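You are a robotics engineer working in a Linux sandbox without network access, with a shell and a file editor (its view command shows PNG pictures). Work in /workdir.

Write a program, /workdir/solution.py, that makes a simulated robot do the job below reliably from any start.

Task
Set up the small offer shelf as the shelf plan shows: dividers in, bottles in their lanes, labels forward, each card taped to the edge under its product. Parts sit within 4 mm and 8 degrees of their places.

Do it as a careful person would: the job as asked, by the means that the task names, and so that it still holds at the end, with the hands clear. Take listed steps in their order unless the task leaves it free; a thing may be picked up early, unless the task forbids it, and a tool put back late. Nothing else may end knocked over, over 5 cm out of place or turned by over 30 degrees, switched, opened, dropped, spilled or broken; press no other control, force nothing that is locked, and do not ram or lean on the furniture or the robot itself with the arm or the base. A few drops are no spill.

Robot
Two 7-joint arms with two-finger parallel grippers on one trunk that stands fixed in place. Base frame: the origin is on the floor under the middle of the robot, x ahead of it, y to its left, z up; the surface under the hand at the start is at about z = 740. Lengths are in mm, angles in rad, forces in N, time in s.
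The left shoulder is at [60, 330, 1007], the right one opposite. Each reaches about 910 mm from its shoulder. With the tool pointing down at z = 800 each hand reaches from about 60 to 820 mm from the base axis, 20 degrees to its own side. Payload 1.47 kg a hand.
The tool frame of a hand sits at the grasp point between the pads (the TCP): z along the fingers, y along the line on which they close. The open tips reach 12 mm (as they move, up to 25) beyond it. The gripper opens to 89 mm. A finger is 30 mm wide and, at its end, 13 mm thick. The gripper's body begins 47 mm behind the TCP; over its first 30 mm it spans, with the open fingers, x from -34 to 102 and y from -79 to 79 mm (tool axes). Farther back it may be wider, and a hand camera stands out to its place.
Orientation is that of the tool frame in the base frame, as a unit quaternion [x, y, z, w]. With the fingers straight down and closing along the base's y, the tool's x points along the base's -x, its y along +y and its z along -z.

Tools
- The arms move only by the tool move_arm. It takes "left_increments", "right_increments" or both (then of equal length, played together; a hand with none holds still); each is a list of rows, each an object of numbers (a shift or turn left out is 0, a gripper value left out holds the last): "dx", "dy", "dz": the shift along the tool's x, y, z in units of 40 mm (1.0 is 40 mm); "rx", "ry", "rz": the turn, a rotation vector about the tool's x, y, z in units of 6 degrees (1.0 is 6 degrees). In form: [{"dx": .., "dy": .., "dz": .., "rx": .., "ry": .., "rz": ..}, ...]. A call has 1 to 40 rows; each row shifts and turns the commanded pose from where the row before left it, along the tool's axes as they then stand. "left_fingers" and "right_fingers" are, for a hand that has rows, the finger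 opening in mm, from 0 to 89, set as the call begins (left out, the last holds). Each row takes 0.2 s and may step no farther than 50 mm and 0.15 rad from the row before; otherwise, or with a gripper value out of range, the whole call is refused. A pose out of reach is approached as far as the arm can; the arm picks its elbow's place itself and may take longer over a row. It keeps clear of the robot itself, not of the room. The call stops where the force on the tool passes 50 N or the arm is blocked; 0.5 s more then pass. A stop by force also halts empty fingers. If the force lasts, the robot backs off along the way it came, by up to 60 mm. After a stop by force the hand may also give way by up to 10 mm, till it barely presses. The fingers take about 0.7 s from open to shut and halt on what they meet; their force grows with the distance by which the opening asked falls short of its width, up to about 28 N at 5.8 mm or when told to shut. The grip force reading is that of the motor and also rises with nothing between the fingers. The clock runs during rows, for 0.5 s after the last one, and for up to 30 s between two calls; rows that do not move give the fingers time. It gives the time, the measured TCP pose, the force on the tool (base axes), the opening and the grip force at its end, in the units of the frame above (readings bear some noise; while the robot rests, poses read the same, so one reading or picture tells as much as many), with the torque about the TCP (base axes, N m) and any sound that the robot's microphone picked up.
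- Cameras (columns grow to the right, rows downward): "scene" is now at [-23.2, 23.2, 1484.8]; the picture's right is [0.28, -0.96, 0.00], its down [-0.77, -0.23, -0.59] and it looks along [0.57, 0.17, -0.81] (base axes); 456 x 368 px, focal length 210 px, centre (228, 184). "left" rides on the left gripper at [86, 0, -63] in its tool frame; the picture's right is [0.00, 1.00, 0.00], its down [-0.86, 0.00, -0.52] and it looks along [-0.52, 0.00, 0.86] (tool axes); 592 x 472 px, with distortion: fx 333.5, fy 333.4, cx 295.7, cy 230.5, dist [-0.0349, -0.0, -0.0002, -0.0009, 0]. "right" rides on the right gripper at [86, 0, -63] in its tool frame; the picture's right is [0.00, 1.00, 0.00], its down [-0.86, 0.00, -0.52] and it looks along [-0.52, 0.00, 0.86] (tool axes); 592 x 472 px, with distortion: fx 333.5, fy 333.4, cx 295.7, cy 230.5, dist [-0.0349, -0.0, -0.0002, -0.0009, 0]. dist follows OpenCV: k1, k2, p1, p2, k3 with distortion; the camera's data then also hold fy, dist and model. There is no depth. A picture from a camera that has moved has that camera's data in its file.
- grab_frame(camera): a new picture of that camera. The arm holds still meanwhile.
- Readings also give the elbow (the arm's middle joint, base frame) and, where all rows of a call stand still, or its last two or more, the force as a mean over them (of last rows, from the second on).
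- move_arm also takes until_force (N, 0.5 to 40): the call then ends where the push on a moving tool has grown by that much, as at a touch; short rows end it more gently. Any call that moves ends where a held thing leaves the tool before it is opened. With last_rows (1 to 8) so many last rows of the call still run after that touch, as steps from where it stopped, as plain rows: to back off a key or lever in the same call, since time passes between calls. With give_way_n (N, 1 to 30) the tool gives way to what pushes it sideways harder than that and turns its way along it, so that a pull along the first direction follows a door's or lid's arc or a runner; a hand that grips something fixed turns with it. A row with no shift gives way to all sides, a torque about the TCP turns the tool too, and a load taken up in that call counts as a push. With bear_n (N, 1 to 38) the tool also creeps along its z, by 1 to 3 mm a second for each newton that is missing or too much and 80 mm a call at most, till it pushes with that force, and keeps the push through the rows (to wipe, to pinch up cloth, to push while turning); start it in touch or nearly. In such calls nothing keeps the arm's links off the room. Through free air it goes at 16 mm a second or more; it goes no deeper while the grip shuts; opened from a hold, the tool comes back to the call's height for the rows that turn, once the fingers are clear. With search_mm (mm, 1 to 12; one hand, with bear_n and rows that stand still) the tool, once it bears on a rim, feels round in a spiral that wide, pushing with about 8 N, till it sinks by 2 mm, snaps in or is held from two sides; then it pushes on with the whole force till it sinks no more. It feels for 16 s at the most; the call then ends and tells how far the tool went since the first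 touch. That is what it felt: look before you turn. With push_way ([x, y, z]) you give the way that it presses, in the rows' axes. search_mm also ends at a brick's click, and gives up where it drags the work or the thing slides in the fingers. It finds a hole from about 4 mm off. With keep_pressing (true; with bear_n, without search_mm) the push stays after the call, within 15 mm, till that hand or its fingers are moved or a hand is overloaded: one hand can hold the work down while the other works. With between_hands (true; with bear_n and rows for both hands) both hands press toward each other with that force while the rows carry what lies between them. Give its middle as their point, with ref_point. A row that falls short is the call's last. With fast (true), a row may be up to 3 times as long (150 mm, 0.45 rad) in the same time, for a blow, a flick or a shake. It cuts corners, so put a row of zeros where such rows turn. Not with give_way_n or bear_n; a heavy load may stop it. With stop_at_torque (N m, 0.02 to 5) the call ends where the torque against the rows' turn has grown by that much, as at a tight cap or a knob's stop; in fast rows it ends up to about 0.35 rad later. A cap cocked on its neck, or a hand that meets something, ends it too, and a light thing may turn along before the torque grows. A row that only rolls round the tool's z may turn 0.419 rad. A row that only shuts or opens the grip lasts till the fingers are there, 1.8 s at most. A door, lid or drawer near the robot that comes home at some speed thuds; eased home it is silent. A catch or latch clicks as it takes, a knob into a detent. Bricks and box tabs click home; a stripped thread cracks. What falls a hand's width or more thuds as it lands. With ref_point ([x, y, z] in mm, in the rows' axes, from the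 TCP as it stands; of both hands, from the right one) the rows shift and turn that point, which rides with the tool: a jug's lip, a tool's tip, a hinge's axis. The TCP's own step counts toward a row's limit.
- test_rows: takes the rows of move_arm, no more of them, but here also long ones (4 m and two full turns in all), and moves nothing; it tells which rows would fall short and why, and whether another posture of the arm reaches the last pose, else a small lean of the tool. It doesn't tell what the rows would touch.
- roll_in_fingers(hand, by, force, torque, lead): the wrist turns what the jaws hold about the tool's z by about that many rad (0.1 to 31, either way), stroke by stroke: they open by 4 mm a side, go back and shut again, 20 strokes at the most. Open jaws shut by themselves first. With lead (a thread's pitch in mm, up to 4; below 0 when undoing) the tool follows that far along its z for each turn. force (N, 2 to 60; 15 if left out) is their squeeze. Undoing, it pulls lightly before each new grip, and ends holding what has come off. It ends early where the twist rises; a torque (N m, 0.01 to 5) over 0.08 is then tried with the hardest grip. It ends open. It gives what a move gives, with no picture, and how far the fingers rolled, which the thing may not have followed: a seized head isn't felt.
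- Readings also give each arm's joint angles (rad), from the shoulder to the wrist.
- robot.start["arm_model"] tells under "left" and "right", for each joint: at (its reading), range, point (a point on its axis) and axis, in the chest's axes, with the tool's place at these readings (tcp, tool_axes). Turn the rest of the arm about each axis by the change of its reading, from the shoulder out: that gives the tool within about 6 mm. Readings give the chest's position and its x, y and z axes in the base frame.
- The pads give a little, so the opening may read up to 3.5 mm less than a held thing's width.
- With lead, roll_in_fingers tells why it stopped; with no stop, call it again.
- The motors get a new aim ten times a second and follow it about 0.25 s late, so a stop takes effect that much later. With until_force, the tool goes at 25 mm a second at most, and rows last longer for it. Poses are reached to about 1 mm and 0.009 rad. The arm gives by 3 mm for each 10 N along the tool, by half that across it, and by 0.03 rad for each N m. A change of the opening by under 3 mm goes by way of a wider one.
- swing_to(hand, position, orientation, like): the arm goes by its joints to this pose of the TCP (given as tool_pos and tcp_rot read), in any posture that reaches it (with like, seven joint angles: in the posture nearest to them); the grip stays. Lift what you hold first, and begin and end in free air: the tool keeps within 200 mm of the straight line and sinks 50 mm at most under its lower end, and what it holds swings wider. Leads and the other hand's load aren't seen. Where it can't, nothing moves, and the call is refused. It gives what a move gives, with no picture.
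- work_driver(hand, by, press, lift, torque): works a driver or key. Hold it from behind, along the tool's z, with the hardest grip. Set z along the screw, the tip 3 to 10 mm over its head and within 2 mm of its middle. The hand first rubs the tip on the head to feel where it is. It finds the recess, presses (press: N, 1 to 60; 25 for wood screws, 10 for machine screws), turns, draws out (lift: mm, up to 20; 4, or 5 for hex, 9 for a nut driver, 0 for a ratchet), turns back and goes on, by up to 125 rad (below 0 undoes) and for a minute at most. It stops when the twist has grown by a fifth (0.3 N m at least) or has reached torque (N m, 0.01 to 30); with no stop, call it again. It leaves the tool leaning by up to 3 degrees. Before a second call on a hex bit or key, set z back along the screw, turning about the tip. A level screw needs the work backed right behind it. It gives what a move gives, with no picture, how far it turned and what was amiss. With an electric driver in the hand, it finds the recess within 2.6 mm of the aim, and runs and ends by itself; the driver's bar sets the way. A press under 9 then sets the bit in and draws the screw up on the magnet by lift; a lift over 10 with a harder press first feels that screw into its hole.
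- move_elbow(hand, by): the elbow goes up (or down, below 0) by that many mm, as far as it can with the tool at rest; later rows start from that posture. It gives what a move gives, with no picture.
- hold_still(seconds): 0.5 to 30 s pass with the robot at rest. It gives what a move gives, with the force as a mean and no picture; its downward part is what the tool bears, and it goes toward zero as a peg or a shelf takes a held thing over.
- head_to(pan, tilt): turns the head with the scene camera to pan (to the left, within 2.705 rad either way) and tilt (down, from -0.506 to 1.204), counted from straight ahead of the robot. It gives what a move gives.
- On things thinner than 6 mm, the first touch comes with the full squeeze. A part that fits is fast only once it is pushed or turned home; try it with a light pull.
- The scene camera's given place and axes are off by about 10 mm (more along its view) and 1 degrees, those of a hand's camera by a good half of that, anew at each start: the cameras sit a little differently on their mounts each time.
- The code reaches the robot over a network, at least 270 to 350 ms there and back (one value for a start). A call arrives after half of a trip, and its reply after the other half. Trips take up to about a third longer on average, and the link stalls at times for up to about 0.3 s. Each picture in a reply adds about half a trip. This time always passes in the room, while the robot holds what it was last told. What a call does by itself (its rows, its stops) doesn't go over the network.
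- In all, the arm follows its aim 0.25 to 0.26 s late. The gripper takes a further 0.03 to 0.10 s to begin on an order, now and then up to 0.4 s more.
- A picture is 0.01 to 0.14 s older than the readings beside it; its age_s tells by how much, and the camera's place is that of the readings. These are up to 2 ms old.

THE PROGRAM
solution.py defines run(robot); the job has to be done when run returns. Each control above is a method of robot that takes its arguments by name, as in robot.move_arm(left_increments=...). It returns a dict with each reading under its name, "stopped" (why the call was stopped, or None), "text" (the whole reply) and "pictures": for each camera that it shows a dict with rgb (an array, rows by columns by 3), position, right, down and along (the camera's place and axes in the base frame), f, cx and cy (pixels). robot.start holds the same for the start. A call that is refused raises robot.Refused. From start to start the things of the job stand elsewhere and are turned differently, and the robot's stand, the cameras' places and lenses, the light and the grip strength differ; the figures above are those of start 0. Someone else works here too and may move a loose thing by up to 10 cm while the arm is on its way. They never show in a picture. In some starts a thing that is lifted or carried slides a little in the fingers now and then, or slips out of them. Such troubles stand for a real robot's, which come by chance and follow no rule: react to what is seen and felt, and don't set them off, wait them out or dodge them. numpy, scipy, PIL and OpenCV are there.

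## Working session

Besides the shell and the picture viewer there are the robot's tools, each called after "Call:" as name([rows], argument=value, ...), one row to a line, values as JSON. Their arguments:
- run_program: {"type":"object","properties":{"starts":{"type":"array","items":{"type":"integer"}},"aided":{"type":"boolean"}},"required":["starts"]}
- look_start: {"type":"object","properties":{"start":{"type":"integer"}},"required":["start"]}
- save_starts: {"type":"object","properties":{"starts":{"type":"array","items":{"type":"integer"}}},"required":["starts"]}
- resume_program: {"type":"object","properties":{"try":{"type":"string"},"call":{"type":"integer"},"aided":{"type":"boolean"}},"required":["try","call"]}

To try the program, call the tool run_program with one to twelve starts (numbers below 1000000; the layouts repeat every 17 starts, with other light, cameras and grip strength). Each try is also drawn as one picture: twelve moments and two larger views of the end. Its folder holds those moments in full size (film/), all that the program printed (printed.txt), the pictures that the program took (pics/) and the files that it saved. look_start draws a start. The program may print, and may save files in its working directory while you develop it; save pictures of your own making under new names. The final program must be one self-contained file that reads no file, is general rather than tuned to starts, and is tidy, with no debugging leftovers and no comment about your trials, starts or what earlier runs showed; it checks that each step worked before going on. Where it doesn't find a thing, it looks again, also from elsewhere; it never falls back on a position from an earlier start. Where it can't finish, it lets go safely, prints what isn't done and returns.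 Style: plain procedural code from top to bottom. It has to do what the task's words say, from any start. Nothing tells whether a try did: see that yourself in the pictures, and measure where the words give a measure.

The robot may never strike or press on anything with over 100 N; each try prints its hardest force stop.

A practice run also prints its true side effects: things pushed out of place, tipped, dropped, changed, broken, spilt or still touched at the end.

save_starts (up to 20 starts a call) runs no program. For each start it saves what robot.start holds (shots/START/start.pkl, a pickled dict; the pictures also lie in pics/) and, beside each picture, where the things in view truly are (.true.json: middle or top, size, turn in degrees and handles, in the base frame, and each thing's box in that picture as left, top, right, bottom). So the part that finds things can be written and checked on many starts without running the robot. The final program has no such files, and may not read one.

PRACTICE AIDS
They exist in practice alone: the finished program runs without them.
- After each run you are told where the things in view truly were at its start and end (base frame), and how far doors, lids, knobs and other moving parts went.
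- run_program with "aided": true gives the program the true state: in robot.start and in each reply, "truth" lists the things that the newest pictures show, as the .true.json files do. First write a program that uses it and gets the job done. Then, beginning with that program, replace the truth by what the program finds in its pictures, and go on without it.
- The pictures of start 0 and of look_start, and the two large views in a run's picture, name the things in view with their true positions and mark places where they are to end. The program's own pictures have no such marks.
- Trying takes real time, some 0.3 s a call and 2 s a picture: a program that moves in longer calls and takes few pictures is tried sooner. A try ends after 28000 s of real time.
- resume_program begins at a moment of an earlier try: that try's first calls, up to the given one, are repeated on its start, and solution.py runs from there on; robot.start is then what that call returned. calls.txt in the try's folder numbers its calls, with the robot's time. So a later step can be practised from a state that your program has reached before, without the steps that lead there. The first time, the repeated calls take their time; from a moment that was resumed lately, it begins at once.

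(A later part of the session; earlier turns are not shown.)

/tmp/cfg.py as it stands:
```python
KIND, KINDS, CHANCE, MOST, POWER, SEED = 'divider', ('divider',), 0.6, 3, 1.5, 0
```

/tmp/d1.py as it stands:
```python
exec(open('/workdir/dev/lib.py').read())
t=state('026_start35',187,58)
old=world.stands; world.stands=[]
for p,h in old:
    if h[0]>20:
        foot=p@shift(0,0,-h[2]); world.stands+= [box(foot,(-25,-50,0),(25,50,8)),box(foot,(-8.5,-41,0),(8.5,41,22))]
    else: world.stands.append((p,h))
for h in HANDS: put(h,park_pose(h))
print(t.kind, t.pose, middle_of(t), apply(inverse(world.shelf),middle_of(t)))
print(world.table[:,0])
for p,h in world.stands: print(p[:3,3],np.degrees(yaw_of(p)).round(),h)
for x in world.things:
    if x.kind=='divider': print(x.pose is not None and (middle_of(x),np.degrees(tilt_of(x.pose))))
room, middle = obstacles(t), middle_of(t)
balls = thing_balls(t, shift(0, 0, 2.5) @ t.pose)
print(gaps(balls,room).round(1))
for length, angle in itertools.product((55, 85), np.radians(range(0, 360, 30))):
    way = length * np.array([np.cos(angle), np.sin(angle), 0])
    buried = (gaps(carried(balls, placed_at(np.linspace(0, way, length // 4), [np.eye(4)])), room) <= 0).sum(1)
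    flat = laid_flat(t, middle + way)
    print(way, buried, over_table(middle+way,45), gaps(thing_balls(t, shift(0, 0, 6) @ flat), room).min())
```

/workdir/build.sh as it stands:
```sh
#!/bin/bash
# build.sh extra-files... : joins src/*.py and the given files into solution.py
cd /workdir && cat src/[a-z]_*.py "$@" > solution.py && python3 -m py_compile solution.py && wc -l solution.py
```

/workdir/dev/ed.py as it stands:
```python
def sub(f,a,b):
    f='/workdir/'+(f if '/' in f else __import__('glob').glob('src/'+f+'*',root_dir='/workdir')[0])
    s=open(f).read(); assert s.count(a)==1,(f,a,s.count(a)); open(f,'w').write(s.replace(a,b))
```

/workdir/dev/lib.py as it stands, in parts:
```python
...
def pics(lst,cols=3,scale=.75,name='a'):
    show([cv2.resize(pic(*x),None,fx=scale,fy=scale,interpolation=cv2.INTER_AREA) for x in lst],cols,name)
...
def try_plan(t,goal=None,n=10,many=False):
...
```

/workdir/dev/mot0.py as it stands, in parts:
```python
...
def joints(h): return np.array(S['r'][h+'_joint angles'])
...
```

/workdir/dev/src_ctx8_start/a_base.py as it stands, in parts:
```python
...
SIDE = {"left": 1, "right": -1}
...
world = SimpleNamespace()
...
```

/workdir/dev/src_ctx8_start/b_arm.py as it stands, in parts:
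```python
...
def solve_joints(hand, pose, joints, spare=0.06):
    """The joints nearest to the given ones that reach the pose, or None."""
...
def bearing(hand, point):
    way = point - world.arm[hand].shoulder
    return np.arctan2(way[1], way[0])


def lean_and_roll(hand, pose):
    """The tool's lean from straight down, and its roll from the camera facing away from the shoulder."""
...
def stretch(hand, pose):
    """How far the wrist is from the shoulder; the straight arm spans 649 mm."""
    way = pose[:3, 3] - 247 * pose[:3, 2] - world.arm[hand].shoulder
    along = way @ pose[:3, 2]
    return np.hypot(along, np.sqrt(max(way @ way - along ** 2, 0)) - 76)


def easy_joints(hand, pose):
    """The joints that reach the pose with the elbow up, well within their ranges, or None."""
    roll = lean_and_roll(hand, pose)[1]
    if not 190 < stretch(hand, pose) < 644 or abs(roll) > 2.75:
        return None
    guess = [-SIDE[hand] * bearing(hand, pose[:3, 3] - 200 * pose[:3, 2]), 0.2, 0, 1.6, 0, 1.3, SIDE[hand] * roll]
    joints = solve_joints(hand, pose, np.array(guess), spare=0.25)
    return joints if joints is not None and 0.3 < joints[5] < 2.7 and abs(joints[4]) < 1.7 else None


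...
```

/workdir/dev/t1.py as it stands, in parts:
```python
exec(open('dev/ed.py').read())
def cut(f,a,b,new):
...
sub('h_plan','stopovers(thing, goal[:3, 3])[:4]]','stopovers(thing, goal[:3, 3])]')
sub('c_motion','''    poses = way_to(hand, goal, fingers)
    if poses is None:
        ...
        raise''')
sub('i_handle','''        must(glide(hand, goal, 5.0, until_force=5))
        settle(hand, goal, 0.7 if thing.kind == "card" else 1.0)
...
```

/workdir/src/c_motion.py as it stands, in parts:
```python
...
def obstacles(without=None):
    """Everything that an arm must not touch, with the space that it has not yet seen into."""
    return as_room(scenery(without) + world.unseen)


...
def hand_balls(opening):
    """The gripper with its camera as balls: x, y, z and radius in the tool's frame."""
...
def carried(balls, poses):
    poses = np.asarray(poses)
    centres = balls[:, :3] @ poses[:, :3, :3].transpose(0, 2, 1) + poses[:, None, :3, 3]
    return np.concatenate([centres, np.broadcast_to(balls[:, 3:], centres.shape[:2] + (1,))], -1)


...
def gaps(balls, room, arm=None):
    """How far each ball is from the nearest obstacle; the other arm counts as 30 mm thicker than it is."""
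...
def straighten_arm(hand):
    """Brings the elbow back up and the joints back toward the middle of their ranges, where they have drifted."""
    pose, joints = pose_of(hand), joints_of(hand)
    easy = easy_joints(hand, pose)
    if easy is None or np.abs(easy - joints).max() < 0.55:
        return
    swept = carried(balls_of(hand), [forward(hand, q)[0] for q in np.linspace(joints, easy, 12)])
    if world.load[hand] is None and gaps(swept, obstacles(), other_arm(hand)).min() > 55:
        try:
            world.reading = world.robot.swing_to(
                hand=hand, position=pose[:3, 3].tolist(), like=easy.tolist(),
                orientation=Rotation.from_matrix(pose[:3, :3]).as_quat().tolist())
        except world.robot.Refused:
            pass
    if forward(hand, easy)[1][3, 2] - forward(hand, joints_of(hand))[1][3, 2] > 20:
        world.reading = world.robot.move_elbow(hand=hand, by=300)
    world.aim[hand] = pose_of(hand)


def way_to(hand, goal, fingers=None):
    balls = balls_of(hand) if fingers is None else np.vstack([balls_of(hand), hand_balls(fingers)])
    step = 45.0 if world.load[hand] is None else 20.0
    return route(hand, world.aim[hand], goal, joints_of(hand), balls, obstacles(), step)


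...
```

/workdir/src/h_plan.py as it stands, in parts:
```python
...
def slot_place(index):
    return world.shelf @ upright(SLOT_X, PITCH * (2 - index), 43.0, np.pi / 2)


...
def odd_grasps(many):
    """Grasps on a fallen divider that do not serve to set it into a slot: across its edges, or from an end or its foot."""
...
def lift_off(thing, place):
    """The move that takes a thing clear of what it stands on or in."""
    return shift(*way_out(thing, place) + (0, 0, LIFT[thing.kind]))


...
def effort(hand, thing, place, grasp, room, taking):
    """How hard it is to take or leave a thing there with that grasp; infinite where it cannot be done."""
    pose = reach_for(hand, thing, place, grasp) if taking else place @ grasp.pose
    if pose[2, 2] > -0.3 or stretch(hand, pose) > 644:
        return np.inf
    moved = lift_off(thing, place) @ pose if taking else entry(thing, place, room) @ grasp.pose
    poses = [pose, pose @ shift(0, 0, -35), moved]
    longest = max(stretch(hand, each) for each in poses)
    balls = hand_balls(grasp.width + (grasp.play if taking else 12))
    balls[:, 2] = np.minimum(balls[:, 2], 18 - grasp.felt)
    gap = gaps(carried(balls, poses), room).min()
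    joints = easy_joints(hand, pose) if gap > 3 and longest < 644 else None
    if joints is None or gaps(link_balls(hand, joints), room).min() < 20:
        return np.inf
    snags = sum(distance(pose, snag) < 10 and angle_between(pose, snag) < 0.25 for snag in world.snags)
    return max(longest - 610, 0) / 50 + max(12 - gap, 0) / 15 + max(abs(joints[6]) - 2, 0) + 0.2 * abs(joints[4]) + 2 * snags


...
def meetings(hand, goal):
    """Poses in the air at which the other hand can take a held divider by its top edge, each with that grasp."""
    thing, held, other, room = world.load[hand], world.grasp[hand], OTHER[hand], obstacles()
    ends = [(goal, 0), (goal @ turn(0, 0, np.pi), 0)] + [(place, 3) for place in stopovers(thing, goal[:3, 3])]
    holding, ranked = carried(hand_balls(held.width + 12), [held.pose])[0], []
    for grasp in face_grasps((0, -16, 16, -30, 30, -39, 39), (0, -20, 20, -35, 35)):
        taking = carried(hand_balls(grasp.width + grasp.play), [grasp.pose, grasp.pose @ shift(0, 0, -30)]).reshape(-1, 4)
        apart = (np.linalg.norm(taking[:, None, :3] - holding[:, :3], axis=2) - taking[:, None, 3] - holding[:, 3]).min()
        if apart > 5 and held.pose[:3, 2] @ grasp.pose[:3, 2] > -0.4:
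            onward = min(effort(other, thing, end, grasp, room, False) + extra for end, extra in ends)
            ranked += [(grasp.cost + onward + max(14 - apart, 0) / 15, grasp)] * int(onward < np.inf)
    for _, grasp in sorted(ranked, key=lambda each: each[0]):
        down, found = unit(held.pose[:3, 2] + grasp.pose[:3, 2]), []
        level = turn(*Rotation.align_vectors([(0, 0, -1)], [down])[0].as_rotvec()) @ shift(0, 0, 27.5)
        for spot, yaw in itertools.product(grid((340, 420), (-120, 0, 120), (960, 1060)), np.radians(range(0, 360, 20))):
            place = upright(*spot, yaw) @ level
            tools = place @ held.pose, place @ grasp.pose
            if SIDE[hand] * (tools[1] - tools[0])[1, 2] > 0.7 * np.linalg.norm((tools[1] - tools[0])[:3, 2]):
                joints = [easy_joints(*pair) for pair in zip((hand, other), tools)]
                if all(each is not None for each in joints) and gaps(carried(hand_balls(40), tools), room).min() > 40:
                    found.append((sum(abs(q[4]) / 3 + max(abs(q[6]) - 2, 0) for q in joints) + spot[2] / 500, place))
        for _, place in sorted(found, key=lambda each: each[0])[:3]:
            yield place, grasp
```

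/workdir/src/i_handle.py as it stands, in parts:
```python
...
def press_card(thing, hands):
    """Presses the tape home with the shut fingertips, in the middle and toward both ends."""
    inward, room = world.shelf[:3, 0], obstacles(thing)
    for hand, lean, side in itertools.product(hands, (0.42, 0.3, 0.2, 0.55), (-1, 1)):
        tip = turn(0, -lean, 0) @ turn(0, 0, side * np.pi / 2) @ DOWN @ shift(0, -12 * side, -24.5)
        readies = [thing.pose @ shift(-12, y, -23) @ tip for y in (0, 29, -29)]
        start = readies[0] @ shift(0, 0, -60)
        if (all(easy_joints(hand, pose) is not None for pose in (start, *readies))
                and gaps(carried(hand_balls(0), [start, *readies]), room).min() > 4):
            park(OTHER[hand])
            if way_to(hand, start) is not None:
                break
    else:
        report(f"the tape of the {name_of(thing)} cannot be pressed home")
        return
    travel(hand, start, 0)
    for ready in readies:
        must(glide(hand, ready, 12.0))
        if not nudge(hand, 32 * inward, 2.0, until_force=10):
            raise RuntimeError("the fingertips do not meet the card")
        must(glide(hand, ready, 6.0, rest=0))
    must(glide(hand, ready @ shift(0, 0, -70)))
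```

```bash
cd /workdir; export OMP_NUM_THREADS=1 OPENBLAS_NUM_THREADS=1; sed -n '/^153 /,/^190 /p' runs/026_start35/moves.txt | cut -c1-230; head -12 /tmp/d1.py | head -9 > /tmp/d0.py; cat /tmp/d0.py > /tmp/d2.py; cat >> /tmp/d2.py <<'E'
room=obstacles(t)
for g in odd_grasps(True):
    pose=t.pose@g.pose
    if pose[2,2]>-.3: continue
    balls = hand_balls(g.width + g.play); balls[:, 2] = np.minimum(balls[:, 2], 18 - g.felt)
    G=gaps(carried(balls,[pose]),room)[0]
    if G.min()>0: print(g.pose[:3,3],pose[:3,2].round(2),g.play,G.min().round(1),balls[G.argmin()],stretch('right',pose).round(),easy_joints('right',pose))
pics([('026_start35',i) for i in (50,51,52,53,54,58)])
E
python3 /tmp/d2.py
```

```text
153 move_arm t=446.1 r 19 [ 473.4 -307.6  953.4] w 0.1 F [0.9, 1.7, 0.2] q [0.3, -0.2, -0.2, 2.3, -0.0, 1.0, 0.8] stopped in row 10 (right hand): the held thing left the tool; the commanded pose is now the measured one ['heard: th
## TROUBLE a move was stopped: stopped in row 10 (right hand): the held thing left the tool; the commanded pose is now the measured one
154 move_arm t=447.6 r 2 [ 472.5 -309.   953.3] w 16.6 F [-0.5, 0.1, 0.2] q [0.3, -0.2, -0.2, 2.3, -0.0, 1.0, 0.8]  
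155 move_arm t=450.0 r 8 [ 472.9 -308.3 1012.8] w 16.6 F [0.4, 0.1, 0.0] q [0.3, -0.2, -0.2, 2.1, -0.0, 1.2, 0.8]  
156 move_arm t=451.6 r 4 [ 472.6 -309.5 1044.6] w 16.6 F [-0.2, -0.6, 0.6] q [0.3, -0.2, -0.2, 2.1, -0.0, 1.3, 0.8]  
157 move_arm t=455.8 r 16 [ 347.1 -269.2  985.6] w 16.6 F [-1.3, -0.8, -0.5] q [0.2, -1.0, 0.5, 2.9, -0.4, 1.0, 2.3]  
158 pic v50 right ['look_from', 'look', 'look_round']
159 move_arm t=460.0 r 13 [ 459.2 -208.7 1046.4] w 16.6 F [-0.5, 0.0, 0.1] q [0.2, -0.3, 0.4, 2.2, -0.6, 1.2, 1.2]  
160 pic v51 right ['look_from', 'look', 'look_round']
161 move_arm t=463.2 r 9 [ 458.4 -369.9 1059.2] w 16.6 F [0.3, 0.3, -0.6] q [0.2, -0.6, -0.3, 2.4, -0.1, 0.9, 0.6]  
162 pic v52 right ['look_from', 'look', 'look_round']
## v52 review divider 0.62 [ 0  0 30] [ 0  0 38] d [ 4.74 -0.86 -0.  ] [  0.   -0.  -12.5] mid [498.38  94.47 859.85]
## v52 review divider 0.38 [0 0 6] [0 0 6] d [-0.03  0.29  0.  ] [-0.   -0.   -0.05] mid [498.99 207.1  860.17]
## v52 review divider 0.89 [ 0  0 87] [ 0  0 88] d [-1.58  0.9   0.06] [-0.    0.03 -0.2 ] mid [500.93  -6.99 859.64]
## v52 review divider 0.92 [ 15 112  90] [ 23 112  90] d [ 0.11 -0.47  0.33] [-0.01 -0.34 -0.09] mid [ 499.33 -116.22  860.05]
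## v52 review floor wash bottle 0.68 [ 0  0 27] [ 0  0 30] d [-1.49  1.28  0.  ] [ 0.    0.   -3.35] mid [364.92 213.66 816.05]
## v52 review surface cleaner bottle 0.60 [ 0  0 30] [ 0  0 40] d [0.89 0.72 0.01] [-0.    0.   -4.45] mid [391.92 -18.3  815.9 ]
## v52 review bath cleaner bottle 0.00 [0 0 0] [0 0 0] d [-0. -0.  0.] [ 0. -0.  0.] mid [651.44 267.09 815.91]
## v52 review toilet gel bottle 0.00 [0 0 0] [0 0 0] d [0. 0. 0.] [-0.  0.  0.] mid [554.17 332.95 815.83]
## v52 review floor wash bottle 0.00 [0 0 0] [0 0 0] d [0. 0. 0.] [ 0. -0.  0.] mid [737.12 374.97 815.85]
## v52 review surface cleaner bottle 0.00 [0 0 0] [0 0 0] d [0. 0. 0.] [-0. -0.  0.] mid [437.98 292.82 815.95]
## v52 review bath cleaner bottle 0.00 [0 0 0] [0 0 0] d [ 0.  0. -0.] [ 0. -0.  0.] mid [314.75 298.93 815.97]
## v52 review toilet gel bottle 0.59 [ 0  0 19] [ 0  0 22] d [ 0.87 -1.13 -0.  ] [-0.   -0.    0.96] mid [626.18 170.69 815.89]
## v52 review floor wash card 0.68 [15  6  9] [15  7 12] d [-0.03  0.21 -0.  ] [0.   1.13 0.23] mid [ 279.14 -187.75  777.8 ]
## v52 review surface cleaner card 0.00 [0 0 0] [0 0 0] d [0. 0. 0.] [-0. -0. -0.] mid [300.67  35.38 777.84]
## v52 review bath cleaner card 0.70 [35  0  0] [39  0  1] d [ 0.38 -0.05 -0.  ] [-0.    0.25 -0.16] mid [ 268.31 -299.28  777.95]
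## v52 review toilet gel card 0.00 [0 0 0] [0 0 0] d [0. 0. 0.] [-0.  0.  0.] mid [289.84 -76.23 777.8 ]
## locate v52 divider 0.95 0.80 ([476.2, -353.2, 758.7], 72)
## MOVE divider [  81.29 -341.48  -76.78] -> [  78. -216.   43.]
163 move_arm t=474.6 r 10 [ 444.4 -331.2  881.5] w 16.6 F [-1.5, 0.1, -0.1] q [-0.3, -0.3, 0.4, 2.8, -0.7, 0.5, 1.8]  
164 pic v53 right ['look_from', 'look_at_face', 'view_face']
## v53 confirm divider 0.95 [121 103 138] [122 107 144] d [ 0.6  -0.22  0.1 ] [ 0.01  0.76 -0.68] mid [ 476.4  -353.36  758.48]
165 move_arm t=481.5 r 12 [ 379.1 -560.7 1127.6] w 16.6 F [-0.2, 0.4, -0.5] q [-0.0, -0.3, -0.5, 1.9, -0.1, 1.6, 0.1]  
166 swing_to t=483.3 r 0 [ 378.6 -560.8 1127.9] w 16.6 F [-0.5, -0.1, -1.1] q [-0.6, -0.3, -0.0, 1.9, -0.0, 1.6, -0.0]  
167 move_arm t=490.8 l 28 [ 452.8 -333.7  835.6] w 63.9 F [0.8, -0.1, 0.0] q [0.8, 1.0, 0.6, 1.1, -0.8, 0.8, -0.0]  
168 pic v54 left ['take', 'move_thing', 'move_thing']
## v54 confirm divider 0.95 [105 131 176] [105 142 178] d [-0.99  0.17 -0.01] [ 0.09 -1.69  0.94] mid [ 476.33 -353.14  758.65]
169 move_arm t=494.5 l 3 [ 457.1 -338.9  820. ] w 63.9 F [0.2, 0.4, -0.5] q [0.8, 1.1, 0.5, 1.0, -0.9, 0.8, -0.0]  
170 move_arm t=495.9 l 3 [ 453.7 -337.3  818.2] w 63.9 F [0.4, -0.3, 0.7] q [0.8, 1.1, 0.5, 1.0, -0.9, 0.8, -0.0]  
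171 move_arm t=500.9 l 26 [ 466.8 -347.8  788.1] w 63.9 F [0.7, -0.3, -0.5] q [0.8, 1.2, 0.5, 0.9, -0.9, 0.8, -0.1] stopped in row 21 (left hand): the force on the tool changed by as much as was asked; the commanded pose now lies 
172 move_arm t=502.3 l 3 [ 465.6 -346.6  791.2] w 63.9 F [-0.9, 0.6, 0.0] q [0.8, 1.2, 0.5, 0.9, -0.9, 0.8, -0.0]  
173 move_arm t=504.5 l 4 [ 465.7 -346.6  791.2] w 0.3 F [0.3, 0.5, 0.3] q [0.8, 1.2, 0.5, 0.9, -0.9, 0.8, -0.0]  
## TROUBLE the divider is not between the fingers
174 move_arm t=507.0 l 5 [ 465.7 -346.6  791.2] w 67.4 F [1.0, -1.1, 0.5] q [0.8, 1.2, 0.5, 0.9, -0.9, 0.8, -0.0]  
175 move_arm t=509.4 l 8 [ 445.3 -331.7  845.2] w 67.4 F [-0.5, -0.2, 0.3] q [0.8, 1.0, 0.5, 1.1, -0.8, 0.8, 0.0]  
176 move_arm t=512.0 l 9 [ 445.  -332.   965.1] w 67.4 F [0.4, 0.2, 0.2] q [0.8, 0.9, 0.6, 0.9, -0.7, 1.1, -0.1]  
177 move_arm t=517.9 l 24 [ 378.5  562.  1131.7] w 67.4 F [-0.1, -0.4, 0.5] q [-0.5, -0.3, -0.1, 1.8, -0.0, 1.6, 0.0]  
178 move_arm t=524.1 r 26 [ 336.7 -384.8  983.1] w 16.6 F [-0.4, 0.0, -0.3] q [-0.2, -1.1, -0.6, 3.0, 0.4, 0.9, -2.1]  
179 pic v55 right ['look_from', 'look', 'look_round']
180 move_elbow t=526.2 r 0 [ 336.9 -384.7  983. ] w 16.6 F [-0.4, -0.4, 0.5] q [-0.6, -0.9, -0.2, 2.9, 0.8, 1.1, -2.5]  ['right hand out of reach, approached as far as the arm can: row 1']
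181 move_arm t=529.4 r 11 [ 465.  -300.1 1062.3] w 16.6 F [1.1, 0.7, -0.7] q [-0.7, -0.5, 0.6, 2.2, 0.5, 1.2, -1.4]  
182 pic v56 right ['look_from', 'look', 'look_round']
183 swing_to t=531.8 r 0 [ 465.  -299.8 1062.5] w 16.6 F [-0.4, -0.6, -0.3] q [-0.0, -0.4, 0.0, 2.2, 0.2, 1.2, -1.2]  
184 move_arm t=535.4 r 13 [ 447.1 -438.8 1051. ] w 16.6 F [-0.2, -0.2, 0.7] q [-0.2, -0.5, -0.3, 2.4, 0.5, 1.1, -0.9]  
185 pic v57 right ['look_from', 'look', 'look_round']
## v57 review divider 0.00 [0 0 0] [0 0 0] d [0. 0. 0.] [-0.  0. -0.] mid [499.23  99.21 859.81]
## v57 review divider 0.00 [0 0 0] [0 0 0] d [0. 0. 0.] [ 0.  0. -0.] mid [498.69 207.07 860.18]
## v57 review divider 0.71 [ 0  0 51] [ 0  0 62] d [0.08 0.81 0.01] [-0.    0.02  0.46] mid [500.85  -8.65 859.6 ]
## v57 review divider 0.87 [ 0  0 89] [ 0  2 90] d [ 0.59 -0.49  0.01] [-0.   -0.06  0.09] mid [ 499.34 -115.87  859.73]
## v57 review floor wash bottle 0.21 [0 0 3] [0 0 4] d [-0.16  1.03  0.  ] [-0.   -0.   -6.09] mid [365.51 212.44 816.05]
## v57 review surface cleaner bottle 0.69 [ 0  0 57] [ 0  0 73] d [0.25 0.33 0.  ] [ 0.01  0.01 -3.8 ] mid [391.83 -19.05 815.89]
## v57 review bath cleaner bottle 0.00 [0 0 0] [0 0 0] d [-0. -0.  0.] [ 0. -0.  0.] mid [651.44 267.09 815.91]
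## v57 review toilet gel bottle 0.00 [0 0 0] [0 0 0] d [0. 0. 0.] [-0.  0.  0.] mid [554.17 332.95 815.83]
## v57 review floor wash bottle 0.00 [0 0 0] [0 0 0] d [0. 0. 0.] [ 0. -0.  0.] mid [737.12 374.97 815.85]
## v57 review surface cleaner bottle 0.00 [0 0 0] [0 0 0] d [0. 0. 0.] [-0. -0.  0.] mid [437.98 292.82 815.95]
## v57 review bath cleaner bottle 0.00 [0 0 0] [0 0 0] d [ 0.  0. -0.] [ 0. -0.  0.] mid [314.75 298.93 815.97]
## v57 review toilet gel bottle 0.71 [ 0  0 41] [ 0  0 48] d [ 0.1  -0.83 -0.  ] [-0.01  0.   -1.66] mid [626.19 169.87 815.89]
## v57 review floor wash card 0.76 [ 6 43 25] [12 45 30] d [ 0.38  0.29 -0.01] [-0.    1.05  0.04] mid [ 279.59 -187.71  777.83]
## v57 review surface cleaner card 0.69 [ 0  0 29] [ 0  0 32] d [-0.57  0.89  0.  ] [-0.    0.28  0.17] mid [300.02  36.33 777.82]
## v57 review bath cleaner card 0.88 [49 37  0] [50 38  0] d [0.67 0.19 0.05] [ 0.    0.44 -0.39] mid [ 268.51 -299.05  778.01]
## v57 review toilet gel card 0.76 [ 0 10 31] [ 0 11 33] d [0.09 0.29 0.03] [-0.    0.37 -0.19] mid [289.75 -75.94 777.82]
## locate v57 divider 0.96 0.86 ([480.8, -354.1, 758.8], 73)
## MOVE divider [  86.03 -342.5   -76.99] -> [  78. -216.   43.]
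186 move_arm t=546.7 r 8 [ 424.8 -406.1  858.3] w 16.6 F [0.3, 0.1, 0.2] q [0.1, -0.3, -0.7, 2.8, 1.4, 0.6, -2.0]  
187 pic v58 right ['look_from', 'look_at_face', 'view_face']
## v58 confirm divider 0.93 [112  99 144] [116 103 154] d [-0.4   0.03  0.26] [-0.11 -1.11  0.33] mid [ 481.12 -354.07  758.77]
## TROUBLE no way is found to move the divider
## MOVE divider [  86.15 -342.44  -76.53] -> [  78. -216.   43.]
188 move_arm t=553.1 r 7 [ 436.5 -386.4  873.8] w 16.6 F [1.1, 0.7, 0.6] q [0.2, -0.4, -0.5, 2.8, 1.2, 0.4, -1.9]  
189 pic v59 right ['look_from', 'look_at_face', 'view_face']
## v59 confirm divider 0.95 [103 149 168] [103 156 174] d [-0.53 -0.   -0.01] [ 0.02 -0.25 -0.45] mid [ 480.98 -354.05  759.15]
## TROUBLE no way is found to move the divider
## MOVE divider [  85.97 -342.43  -76.03] -> [  78. -216.   43.]
190 move_arm t=559.4 r 6 [ 415.5 -405.3  854.6] w 16.6 F [-0.7, -0.5, 0.5] q [0.2, -0.3, -0.8, 2.8, 1.5, 0.7, -2.4]  
divider [[   0.3   -0.1    0.9  507. ]
 [  -0.     1.     0.1 -351.1]
 [  -0.9   -0.1    0.3  767.5]
 [   0.     0.     0.     1. ]] [ 481.1 -354.1  758.8] [  60.2 -345.4  -85.3]
[-20.5  38.  -27.5] [ 0.3 -0.  -0.9] 16.0 6.9 [-9. 42.  9.  7.] 261.0 None
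[-22.8  32.2 -27.5] [ 0.3  0.2 -0.9] 16.0 4.3 [ 94.   0. -81.  23.] 270.0 None
[-22.8  32.2 -27.5] [ 0.3  0.2 -0.9] 16.0 8.3 [ 9. 42.  9.  7.] 270.0 None
[-20.5  38.  -27.5] [ 0.3 -0.  -0.9] 9.0 8.0 [-9.  38.5  9.   7. ] 261.0 None
[-22.8  32.2 -27.5] [ 0.3  0.2 -0.9] 9.0 4.3 [ 94.   0. -81.  23.] 270.0 None
[-22.8  32.2 -27.5] [ 0.3  0.2 -0.9] 9.0 9.4 [ 9.  38.5  9.   7. ] 270.0 None
[-20.5  20.  -27.5] [ 0.3 -0.  -0.9] 16.0 1.6 [ 9. 42.  9.  7.] 262.0 None
[-22.8  14.2 -27.5] [ 0.3  0.2 -0.9] 16.0 1.2 [ -9. -42.   9.   7.] 274.0 None
[-22.8  14.2 -27.5] [ 0.3  0.2 -0.9] 16.0 1.2 [ 9. 42.  9.  7.] 274.0 None
[-20.5  20.  -27.5] [ 0.3 -0.  -0.9] 9.0 2.7 [ 9.  38.5  9.   7. ] 262.0 None
[-22.8  14.2 -27.5] [ 0.3  0.2 -0.9] 9.0 1.9 [ -9. -40.   6.   7.] 274.0 None
[-22.8  14.2 -27.5] [ 0.3  0.2 -0.9] 9.0 1.9 [ 9. 40.  6.  7.] 274.0 None
```

View /workdir/pics/a.png

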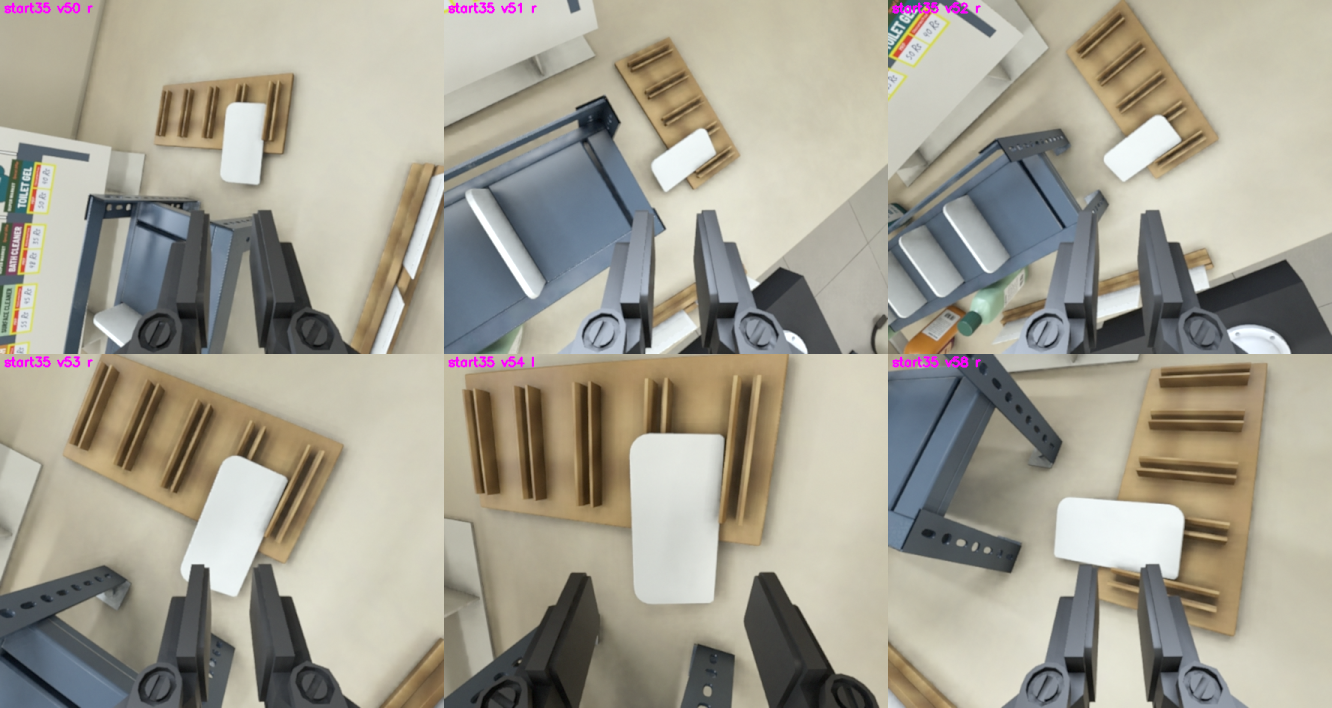

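```bash
cd /workdir; export OMP_NUM_THREADS=1 OPENBLAS_NUM_THREADS=1; cat /tmp/d0.py > /tmp/d2.py; cat >> /tmp/d2.py <<'E'
np.set_printoptions(precision=2)
print(world.arm['right'].limits); print(world.arm['right'].points, world.arm['right'].axes, world.arm['right'].zero)
room=obstacles(t); hand='right'
for g in odd_grasps(True):
    pose=t.pose@g.pose
    if pose[2,2]>-.3: continue
    balls = hand_balls(g.width + g.play); balls[:, 2] = np.minimum(balls[:, 2], 18 - g.felt)
    G=gaps(carried(balls,[pose]),room)[0]
    if G.min()>3:
        roll = lean_and_roll(hand, pose)[1]
        guess = [-SIDE[hand] * bearing(hand, pose[:3, 3] - 200 * pose[:3, 2]), 0.2, 0, 1.6, 0, 1.3, SIDE[hand] * roll]
        print(g.pose[:3,3],pose[:3,2].round(2),round(roll,2),solve_joints(hand, pose, np.array(guess), spare=-9))
import re
lo=np.full(7,9.);hi=-lo
for f in glob.glob('runs/02[136]_*/moves.txt'):
    for m in re.findall(r'q (\[[^\]]*\])',open(f).read()):
        q=np.array(eval(m)); lo=np.minimum(lo,q);hi=np.maximum(hi,q)
print(lo,hi)
E
python3 /tmp/d2.py; grep -h "out of reach" runs/02[136]_*/moves.txt | cut -c1-250 | grep -v move_elbow | head -20
```

```text
divider [[   0.3   -0.1    0.9  507. ]
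 [  -0.     1.     0.1 -351.1]
 [  -0.9   -0.1    0.3  767.5]
 [   0.     0.     0.     1. ]] [ 481.1 -354.1  758.8] [  60.2 -345.4  -85.3]
[[-3.05 -2.02 -3.05 -0.05 -3.05 -1.66 -3.05]
 [ 3.05  2.06  3.05  3.16  3.05  3.11  3.05]]
[[  59.9 -330.2 1006.8]
 [  59.9 -330.2 1006.8]
 [  76.1 -323.2 1299.3]
 [ 118.5 -292.4 1296.2]
 [ 398.7  -90.4 1359.4]
 [ 398.7  -90.4 1359.4]
 [ 460.2  -45.8 1262.4]] [[ 0.    0.    1.  ]
 [-0.4   0.92  0.  ]
 [ 0.06  0.02  1.  ]
 [-0.59  0.81  0.01]
 [ 0.81  0.59 -0.04]
 [-0.59  0.81 -0.  ]
 [ 0.   -0.   -1.  ]] [ 0.41  0.06  0.22  1.55 -0.01  1.53 -2.51]
[-20.5  38.  -27.5] [ 0.32 -0.02 -0.95] -1.52 [ 0.12  0.12 -0.15  2.72 -0.39 -0.03  1.83]
[-22.77  32.19 -27.5 ] [ 0.29  0.23 -0.93] 1.82 [-0.02  0.12  0.08  2.6   1.09  0.23 -2.71]
[-22.77  32.19 -27.5 ] [ 0.29  0.23 -0.93] -1.32 [-0.02  0.12  0.08  2.6   1.09  0.23  0.43]
[-20.5  38.  -27.5] [ 0.32 -0.02 -0.95] -1.52 [ 0.12  0.12 -0.15  2.72 -0.39 -0.03  1.83]
[-22.77  32.19 -27.5 ] [ 0.29  0.23 -0.93] 1.82 [-0.02  0.12  0.08  2.6   1.09  0.23 -2.71]
[-22.77  32.19 -27.5 ] [ 0.29  0.23 -0.93] -1.32 [-0.02  0.12  0.08  2.6   1.09  0.23  0.43]
[-3.  -1.8 -2.5  0.4 -1.7 -0.1 -3. ] [3.1 1.8 3.  3.  2.  2.1 3. ]
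493 move_arm t=1353.2 l 5 [ 315.4 -268.1 1182.9] w 45.5 F [0.0, 0.1, -0.1] q [-1.5, -1.0, 1.7, 0.4, 0.6, 1.8, 1.0]  ['left hand out of reach, approached as far as the arm can: row 2 (row 2: the arm is stretched; short by 11.0 mm and 0.0 rad)']
495 move_arm t=1363.2 l 5 [ 314.2 -267.7 1184.1] w 45.5 F [1.1, 0.3, -0.4] q [-1.5, -1.0, 1.7, 0.4, 0.6, 1.8, 1.0]  ['left hand out of reach, approached as far as the arm can: row 1 (row 1: the arm is stretched; short by 11.0 mm and 0.0 rad)']
497 move_arm t=1395.8 l 5 [ 313.1 -266.6 1185.5] w 45.5 F [1.1, -0.8, 0.8] q [-1.5, -0.9, 1.8, 0.4, 0.5, 1.8, 1.0]  ['left hand out of reach, approached as far as the arm can: row 1 (row 1: the arm is stretched; short by 10.0 mm and 0.0 rad)']
499 move_arm t=1428.4 l 5 [ 311.1 -266.2 1187. ] w 45.5 F [-0.3, 0.6, 0.5] q [-1.5, -0.9, 1.8, 0.4, 0.5, 1.8, 1.0]  ['left hand out of reach, approached as far as the arm can: row 1 (row 1: the arm is stretched; short by 10.0 mm and 0.0 rad)']
501 move_arm t=1461.1 l 5 [ 309.3 -265.7 1188.3] w 45.5 F [0.5, 0.2, 0.5] q [-1.5, -0.9, 1.9, 0.4, 0.5, 1.8, 1.0]  ['left hand out of reach, approached as far as the arm can: row 1 (row 1: the arm is stretched; short by 9.0 mm and 0.0 rad)']
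503 move_arm t=1493.7 l 5 [ 307.4 -264.8 1190.3] w 45.5 F [0.3, 1.4, 0.3] q [-1.5, -0.9, 1.9, 0.5, 0.5, 1.8, 1.0]  ['left hand out of reach, approached as far as the arm can: row 1 (row 1: the arm is stretched; short by 10.0 mm and 0.0 rad)']
```

```bash
cd /workdir; export OMP_NUM_THREADS=1 OPENBLAS_NUM_THREADS=1; cp -r src dev/src_ctx9_start; python3 - <<'E'
exec(open('dev/ed.py').read())
sub('b_arm','''def easy_joints(hand, pose):
    """The joints that reach the pose with the elbow up, well within their ranges, or None."""''','''def easy_joints(hand, pose, bend=-0.45):
    """The joints that reach the pose with the elbow up and the wrist bent so far, well within their ranges; or None."""''')
sub('b_arm','0.3 < joints[5] < 2.7','bend < joints[5] < 2.7')
sub('c_motion','easy = easy_joints(hand, pose)\n','easy = easy_joints(hand, pose, 0.3)\n')
sub('d_camera','joints = easy_joints(hand, pose)\n','joints = easy_joints(hand, pose, 0.3)\n')
sub('h_plan','''    return max(longest - 610, 0) / 50 + max(12 - gap, 0) / 15 + max(abs(joints[6]) - 2, 0) + 0.2 * abs(joints[4]) + 2 * snags''',
'''    strain = max(longest - 610, 0) / 50 + max(abs(joints[6]) - 2, 0) + 0.2 * abs(joints[4]) + 3 * max(0.3 - joints[5], 0)
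    return strain + max(12 - gap, 0) / 15 + 2 * snags''')
sub('h_plan','joints = [easy_joints(*pair) for pair in zip((hand, other), tools)]','joints = [easy_joints(*pair, 0.3) for pair in zip((hand, other), tools)]')
sub('i_handle','easy_joints(hand, pose) is not None for pose in (start, *readies)','easy_joints(hand, pose, 0.3) is not None for pose in (start, *readies)')
E
cat /tmp/d0.py > /tmp/d2.py; cat >> /tmp/d2.py <<'E'
legs=try_plan(t,slot_place(4))
c,hand,g,end=legs[0]
put(hand,lift_off(t,t.pose)@t.pose@g.pose); world.load[hand]=t; world.grasp[hand]=g; world.reading[hand+'_width']=55; world.opening[hand]=0
t0=time.time()
for place,grasp in itertools.islice(meetings(hand,slot_place(4)),4):
    print(place[:3,3],grasp.pose[:3,3],grasp.pose[:3,2],way_to(hand,place@g.pose) is not None,time.time()-t0)
E
python3 /tmp/d2.py
```

```text
divider [[   0.3   -0.1    0.9  507. ]
 [  -0.     1.     0.1 -351.1]
 [  -0.9   -0.1    0.3  767.5]
 [   0.     0.     0.     1. ]] [ 481.1 -354.1  758.8] [  60.2 -345.4  -85.3]
divider [  60.2 -345.4  -85.3] tilt 71 legs 1 0.1s
   5.40 right 55 [-20.5  38.  -27.5] [ 1. -0. -0.] None True True 0.1s
[ 320.8    7.4 1078.3] [-0.  -4.4 -6.6] [ 0.   0.3 -0.9] True 0.7749927043914795
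[ 400.8    7.4 1078.3] [-0.  -4.4 -6.6] [ 0.   0.3 -0.9] True 1.2927045822143555
[ 320.8 -112.6 1078.3] [-0.  -4.4 -6.6] [ 0.   0.3 -0.9] True 1.461078405380249
[ 320.8    7.4 1078.3] [ 0.  -4.4 -6.6] [-0.   0.3 -0.9] True 2.1455044746398926
```

```bash
cd /workdir; ./build.sh dev/tail_log.py dev/x_drop.py /tmp/cfg.py
```

```text
2220 solution.py
```

Call:
run_program(starts=[46,47,48,49], aided=true)

```text
start 46: the program ran to its end; ended at 1341 s after 393 calls; force stops 5, the hardest at 68 N; side effects: none; picture: runs/027_start46/film.png
truly, at the start (base frame, mm): shelf divider middle [372.0, -362.0, 775.0], turned 8.0 degrees; shelf divider middle [421.0, -355.0, 775.0], turned 8.0 degrees; shelf divider middle [471.0, -348.0, 775.0], turned 8.0 degrees; shelf divider middle [520.0, -341.0, 775.0], turned 8.0 degrees; shelf divider middle [570.0, -334.0, 775.0], turned 8.0 degrees; small floor wash bottle middle [395.0, 113.0, 816.0], turned -91.0 degrees; small floor wash bottle middle [639.0, -14.0, 816.0], turned -166.0 degrees; small surface cleaner bottle middle [670.0, 266.0, 816.0], turned -129.0 degrees; small surface cleaner bottle middle [493.0, 271.0, 816.0], turned 13.0 degrees; small bath cleaner bottle middle [313.0, 296.0, 816.0], turned 138.0 degrees; small bath cleaner bottle middle [311.0, 412.0, 816.0], turned 141.0 degrees; small toilet gel bottle middle [603.0, 374.0, 816.0], turned 106.0 degrees; small toilet gel bottle middle [436.0, 375.0, 816.0], turned -28.0 degrees; floor wash card middle [325.0, -74.0, 778.0], turned -93.0 degrees; surface cleaner card middle [337.0, 150.0, 778.0], turned -93.0 degrees; bath cleaner card middle [319.0, -185.0, 778.0], turned -93.0 degrees
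truly, at the end (base frame, mm): shelf divider middle [499.0, 100.0, 860.0], turned 90.0 degrees; shelf divider middle [499.0, -116.0, 860.0], turned -90.0 degrees; shelf divider middle [500.0, -224.0, 860.0], turned 90.0 degrees; shelf divider middle [390.0, 30.0, 753.0], turned -3.0 degrees; small floor wash bottle middle [395.0, 113.0, 816.0], turned -91.0 degrees; small floor wash bottle middle [639.0, -14.0, 816.0], turned -166.0 degrees; small surface cleaner bottle middle [493.0, 271.0, 816.0], turned 13.0 degrees; small bath cleaner bottle middle [313.0, 296.0, 816.0], turned 138.0 degrees; small bath cleaner bottle middle [311.0, 412.0, 816.0], turned 141.0 degrees; small toilet gel bottle middle [603.0, 374.0, 816.0], turned 106.0 degrees; small toilet gel bottle middle [436.0, 375.0, 816.0], turned -28.0 degrees; floor wash card middle [326.0, -74.0, 778.0], turned -93.0 degrees; surface cleaner card middle [337.0, 150.0, 778.0], turned -93.0 degrees; bath cleaner card middle [320.0, -185.0, 778.0], turned -93.0 degrees; toilet gel card middle [330.0, 38.0, 778.0], turned -93.0 degrees; divider holder middle [479.0, -346.0, 750.0], turned -82.0 degrees
DROP c51 divider [  49. -336.    3.] 0 48
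224 s c52 v18: dropped on purpose
  v21 locate divider ([471.0, -347.0, 776.0], 0)
DROP c70 divider [  99. -332.  123.] 6 48
278 s c71 v22: dropped on purpose
  v25 locate divider ([514.0, -344.0, 775.0], 0)
DROP c90 divider [ 88. -71. 142.] 29 51
334 s c91 v26: dropped on purpose
  v29 locate divider ([538.0, 18.0, 849.0], 96)
396 s c112 v32: a move was stopped: stopped in row 2 (right hand): the force on the tool passed its limit at 50 N (the reading
  v35 locate divider ([545.0, 13.0, 848.0], 95)
447 s c130 v37: the divider is not between the fingers
  v40 locate divider ([535.0, 13.0, 847.0], 92)
510 s c150 v43: a move was stopped: stopped in row 3 (right hand): the force on the tool passed its limit at 68 N (the reading
  v46 locate divider ([535.0, 6.0, 847.0], 90)
569 s c172 v48: the divider is not between the fingers
  v51 locate divider ([535.0, 6.0, 847.0], 92)
633 s c191 v54: a move was stopped: stopped in row 3 (right hand): the force on the tool passed its limit at 50 N (the reading
  v57 locate divider ([539.0, 6.0, 847.0], 90)
688 s c211 v60: a move was stopped: stopped in row 3 (right hand): the force on the tool passed its limit at 51 N (the reading
  v63 locate divider ([535.0, 3.0, 847.0], 90)
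  v68 load divider 0.34 [-19.   3.  -6.] [  0.  -0. -33.]
774 s c240 v68: the divider is not between the fingers
800 s c248 v68: the right hand finds no free way
823 s c252 v68: the right hand finds no free way
850 s c256 v68: the right hand finds no free way
939 s c269 v69: the right hand finds no free way
952 s c270 v69: the right hand finds no free way
984 s c271 v69: the right hand finds no free way
1016 s c272 v69: the right hand finds no free way
1048 s c273 v69: no place is found for the divider
  v72 locate divider ([374.0, -362.0, 776.0], 0)
1272 s c361 v94: the divider is not where it was
  v97 locate divider ([534.0, -340.0, 775.0], 0)
CRASH KeyError("enough; open: ['divider']") [('next_move', 2215)]
[dev] real 2332 s, cpu 559 s, calls 393, pictures 104, clock 1340

start 47: the program ran to its end; ended at 661 s after 234 calls; force stops 0; side effects: none; picture: runs/027_start47/film.png
truly, at the start (base frame, mm): shelf divider middle [294.0, -216.0, 775.0], turned -32.0 degrees; shelf divider middle [336.0, -242.0, 775.0], turned -32.0 degrees; shelf divider middle [379.0, -269.0, 775.0], turned -32.0 degrees; shelf divider middle [421.0, -295.0, 775.0], turned -32.0 degrees; shelf divider middle [464.0, -322.0, 775.0], turned -32.0 degrees; small floor wash bottle middle [589.0, 208.0, 817.0], turned 98.0 degrees; small floor wash bottle middle [661.0, 444.0, 816.0], turned -141.0 degrees; small surface cleaner bottle middle [340.0, 369.0, 816.0], turned 94.0 degrees; small surface cleaner bottle middle [559.0, 412.0, 816.0], turned -91.0 degrees; small bath cleaner bottle middle [385.0, 211.0, 816.0], turned 176.0 degrees; small bath cleaner bottle middle [439.0, 418.0, 816.0], turned 40.0 degrees; small toilet gel bottle middle [270.0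, 368.0, 816.0], turned 134.0 degrees; small toilet gel bottle middle [675.0, 287.0, 816.0], turned -162.0 degrees; floor wash card middle [287.0, 32.0, 778.0], turned -89.0 degrees; surface cleaner card middle [281.0, 256.0, 778.0], turned -89.0 degrees; bath cleaner card middle [289.0, -80.0, 778.0], turned -89.0 degrees
truly, at the end (base frame, mm): shelf divider middle [498.0, 200.0, 860.0], turned 90.0 degrees; shelf divider middle [500.0, -16.0, 860.0], turned -90.0 degrees; shelf divider middle [499.0, -124.0, 860.0], turned -90.0 degrees; small floor wash bottle middle [661.0, 444.0, 816.0], turned -141.0 degrees; small surface cleaner bottle middle [340.0, 369.0, 816.0], turned 94.0 degrees; small bath cleaner bottle middle [385.0, 211.0, 816.0], turned 176.0 degrees; small bath cleaner bottle middle [439.0, 418.0, 816.0], turned 40.0 degrees; small toilet gel bottle middle [270.0, 368.0, 816.0], turned 134.0 degrees; floor wash card middle [287.0, 32.0, 778.0], turned -89.0 degrees; surface cleaner card middle [281.0, 256.0, 778.0], turned -89.0 degrees; bath cleaner card middle [289.0, -80.0, 778.0], turned -89.0 degrees; toilet gel card middle [284.0, 144.0, 778.0], turned -89.0 degrees; divider holder middle [378.0, -268.0, 750.0], turned -122.0 degrees; card holder middle [286.0, 88.0, 750.0], turned -89.0 degrees; shelf plan middle [776.0, 25.0, 914.0], turned -95.0 degrees
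DROP c57 divider [ -42. -361.    4.] 0 35
233 s c58 v18: dropped on purpose
238 s c61 v18: the left hand finds no free way
  v21 locate divider ([379.0, -267.0, 776.0], 0)
DROP c82 divider [ 14.  -6. 160.] 20 32
325 s c83 v22: dropped on purpose
  v25 locate divider ([436.0, 86.0, 872.0], 0)
DROP c130 divider [  46. -370.   42.] 3 33
434 s c131 v33: dropped on purpose
  v36 locate divider ([466.0, -280.0, 776.0], 0)
CRASH KeyError('enough; open: []') [('next_move', 2215)]
[dev] real 1272 s, cpu 256 s, calls 234, pictures 64, clock 660

start 48: the program ran to its end; ended at 526 s after 168 calls; force stops 0; side effects: none; picture: runs/027_start48/film.png
truly, at the start (base frame, mm): shelf divider middle [494.0, -513.0, 775.0], turned 11.0 degrees; shelf divider middle [543.0, -503.0, 775.0], turned 11.0 degrees; shelf divider middle [592.0, -493.0, 775.0], turned 11.0 degrees; shelf divider middle [641.0, -483.0, 775.0], turned 11.0 degrees; shelf divider middle [690.0, -473.0, 775.0], turned 11.0 degrees; small floor wash bottle middle [427.0, 249.0, 816.0], turned -23.0 degrees; small floor wash bottle middle [549.0, 212.0, 816.0], turned 169.0 degrees; small surface cleaner bottle middle [620.0, 279.0, 816.0], turned 0.0 degrees; small surface cleaner bottle middle [678.0, 92.0, 816.0], turned 78.0 degrees; small bath cleaner bottle middle [430.0, 155.0, 816.0], turned -80.0 degrees; small bath cleaner bottle middle [433.0, 72.0, 816.0], turned -58.0 degrees; small toilet gel bottle middle [443.0, -97.0, 816.0], turned -13.0 degrees; small toilet gel bottle middle [684.0, 253.0, 816.0], turned 93.0 degrees; floor wash card middle [347.0, -188.0, 778.0], turned -94.0 degrees; surface cleaner card middle [363.0, 35.0, 778.0], turned -94.0 degrees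; bath cleaner card middle [339.0, -300.0, 778.0], turned -94.0 degrees
truly, at the end (base frame, mm): shelf divider middle [549.0, 108.0, 860.0], turned 90.0 degrees; shelf divider middle [568.0, -484.0, 767.0], turned 11.0 degrees; shelf divider middle [594.0, -493.0, 776.0], turned 11.0 degrees; shelf divider middle [549.0, 0.0, 860.0], turned 90.0 degrees; shelf divider middle [549.0, -108.0, 860.0], turned -90.0 degrees; small floor wash bottle middle [427.0, 249.0, 816.0], turned -23.0 degrees; small floor wash bottle middle [549.0, 212.0, 816.0], turned 169.0 degrees; small surface cleaner bottle middle [620.0, 279.0, 816.0], turned 0.0 degrees; small surface cleaner bottle middle [678.0, 92.0, 816.0], turned 78.0 degrees; small bath cleaner bottle middle [430.0, 155.0, 816.0], turned -80.0 degrees; small bath cleaner bottle middle [433.0, 72.0, 816.0], turned -58.0 degrees; small toilet gel bottle middle [443.0, -97.0, 816.0], turned -13.0 degrees; small toilet gel bottle middle [684.0, 253.0, 816.0], turned 93.0 degrees; floor wash card middle [347.0, -188.0, 778.0], turned -94.0 degrees; surface cleaner card middle [363.0, 35.0, 778.0], turned -94.0 degrees; bath cleaner card middle [339.0, -300.0, 778.0], turned -94.0 degrees
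DROP c52 divider [  73. -266.  119.] 9 39
227 s c53 v18: dropped on purpose
  v21 locate divider ([568.0, -484.0, 766.0], 129)
433 s c139 v43: a move was stopped: stopped in row 10 (right hand): the force on the tool changed by as much as was asked; the
  v46 locate divider ([598.0, -493.0, 775.0], 0)
448 s c147 v46: no way is found to move the divider
462 s c149 v47: the divider is not where it was
  v50 locate divider ([566.0, -485.0, 768.0], 134)
493 s c160 v51: no way is found to move the divider
493 s c160 v51: no way is found to move the divider
501 s c162 v52: no way is found to move the divider
501 s c162 v52: no way is found to move the divider
513 s c164 v53: no way is found to move the divider
513 s c164 v53: no way is found to move the divider
519 s c166 v54: no way is found to move the divider
519 s c166 v54: no way is found to move the divider
525 s c168 v55: no way is found to move the divider
CRASH KeyError("enough; open: ['divider', 'divider']") [('next_move', 2215)]
[dev] real 1077 s, cpu 236 s, calls 168, pictures 55, clock 525

start 49: the program ran to its end; ended at 602 s after 222 calls; force stops 0; side effects: none; picture: runs/027_start49/film.png
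truly, at the start (base frame, mm): shelf divider middle [425.0, -432.0, 775.0], turned 22.0 degrees; shelf divider middle [471.0, -413.0, 775.0], turned 22.0 degrees; shelf divider middle [517.0, -394.0, 775.0], turned 22.0 degrees; shelf divider middle [564.0, -375.0, 775.0], turned 22.0 degrees; shelf divider middle [610.0, -356.0, 775.0], turned 22.0 degrees; small floor wash bottle middle [475.0, 93.0, 816.0], turned 49.0 degrees; small floor wash bottle middle [458.0, 427.0, 816.0], turned 176.0 degrees; small surface cleaner bottle middle [380.0, 405.0, 816.0], turned -22.0 degrees; small surface cleaner bottle middle [343.0, 274.0, 816.0], turned 53.0 degrees; small bath cleaner bottle middle [444.0, 321.0, 816.0], turned -163.0 degrees; small bath cleaner bottle middle [725.0, 236.0, 816.0], turned 168.0 degrees; small toilet gel bottle middle [532.0, 343.0, 816.0], turned -146.0 degrees; small toilet gel bottle middle [671.0, 392.0, 816.0], turned 46.0 degrees; floor wash card middle [369.0, -68.0, 778.0], turned -93.0 degrees; surface cleaner card middle [380.0, 156.0, 778.0], turned -93.0 degrees; bath cleaner card middle [363.0, -180.0, 778.0], turned -93.0 degrees
truly, at the end (base frame, mm): shelf divider middle [599.0, -224.0, 860.0], turned 90.0 degrees; shelf divider middle [598.0, -116.0, 860.0], turned 90.0 degrees; shelf divider middle [599.0, -8.0, 860.0], turned 90.0 degrees; shelf divider middle [598.0, 208.0, 860.0], turned -90.0 degrees; shelf divider middle [598.0, 100.0, 860.0], turned 90.0 degrees; small floor wash bottle middle [475.0, 93.0, 816.0], turned 49.0 degrees; small floor wash bottle middle [458.0, 427.0, 816.0], turned 176.0 degrees; small surface cleaner bottle middle [380.0, 405.0, 816.0], turned -22.0 degrees; small surface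 cleaner bottle middle [343.0, 274.0, 816.0], turned 53.0 degrees; small bath cleaner bottle middle [444.0, 321.0, 816.0], turned -163.0 degrees; small toilet gel bottle middle [532.0, 343.0, 816.0], turned -146.0 degrees; small toilet gel bottle middle [671.0, 392.0, 816.0], turned 46.0 degrees; floor wash card middle [369.0, -68.0, 778.0], turned -93.0 degrees; surface cleaner card middle [380.0, 156.0, 778.0], turned -93.0 degrees; bath cleaner card middle [363.0, -180.0, 778.0], turned -93.0 degrees; toilet gel card middle [375.0, 44.0, 778.0], turned -93.0 degrees
  v27 load divider 0.82 [ 1. -1. -4.] [0. 0. 0.]
DROP c107 divider [  47. -139.  156.] 16 24
349 s c108 v32: dropped on purpose
  v35 locate divider ([582.0, -115.0, 847.0], 90)
DROP c190 divider [ -87. -411.   17.] 1 18
534 s c191 v54: dropped on purpose
  v57 locate divider ([434.0, -418.0, 775.0], 0)
CRASH KeyError('enough; open: []') [('next_move', 2215)]
[dev] real 1107 s, cpu 174 s, calls 222, pictures 64, clock 600
```

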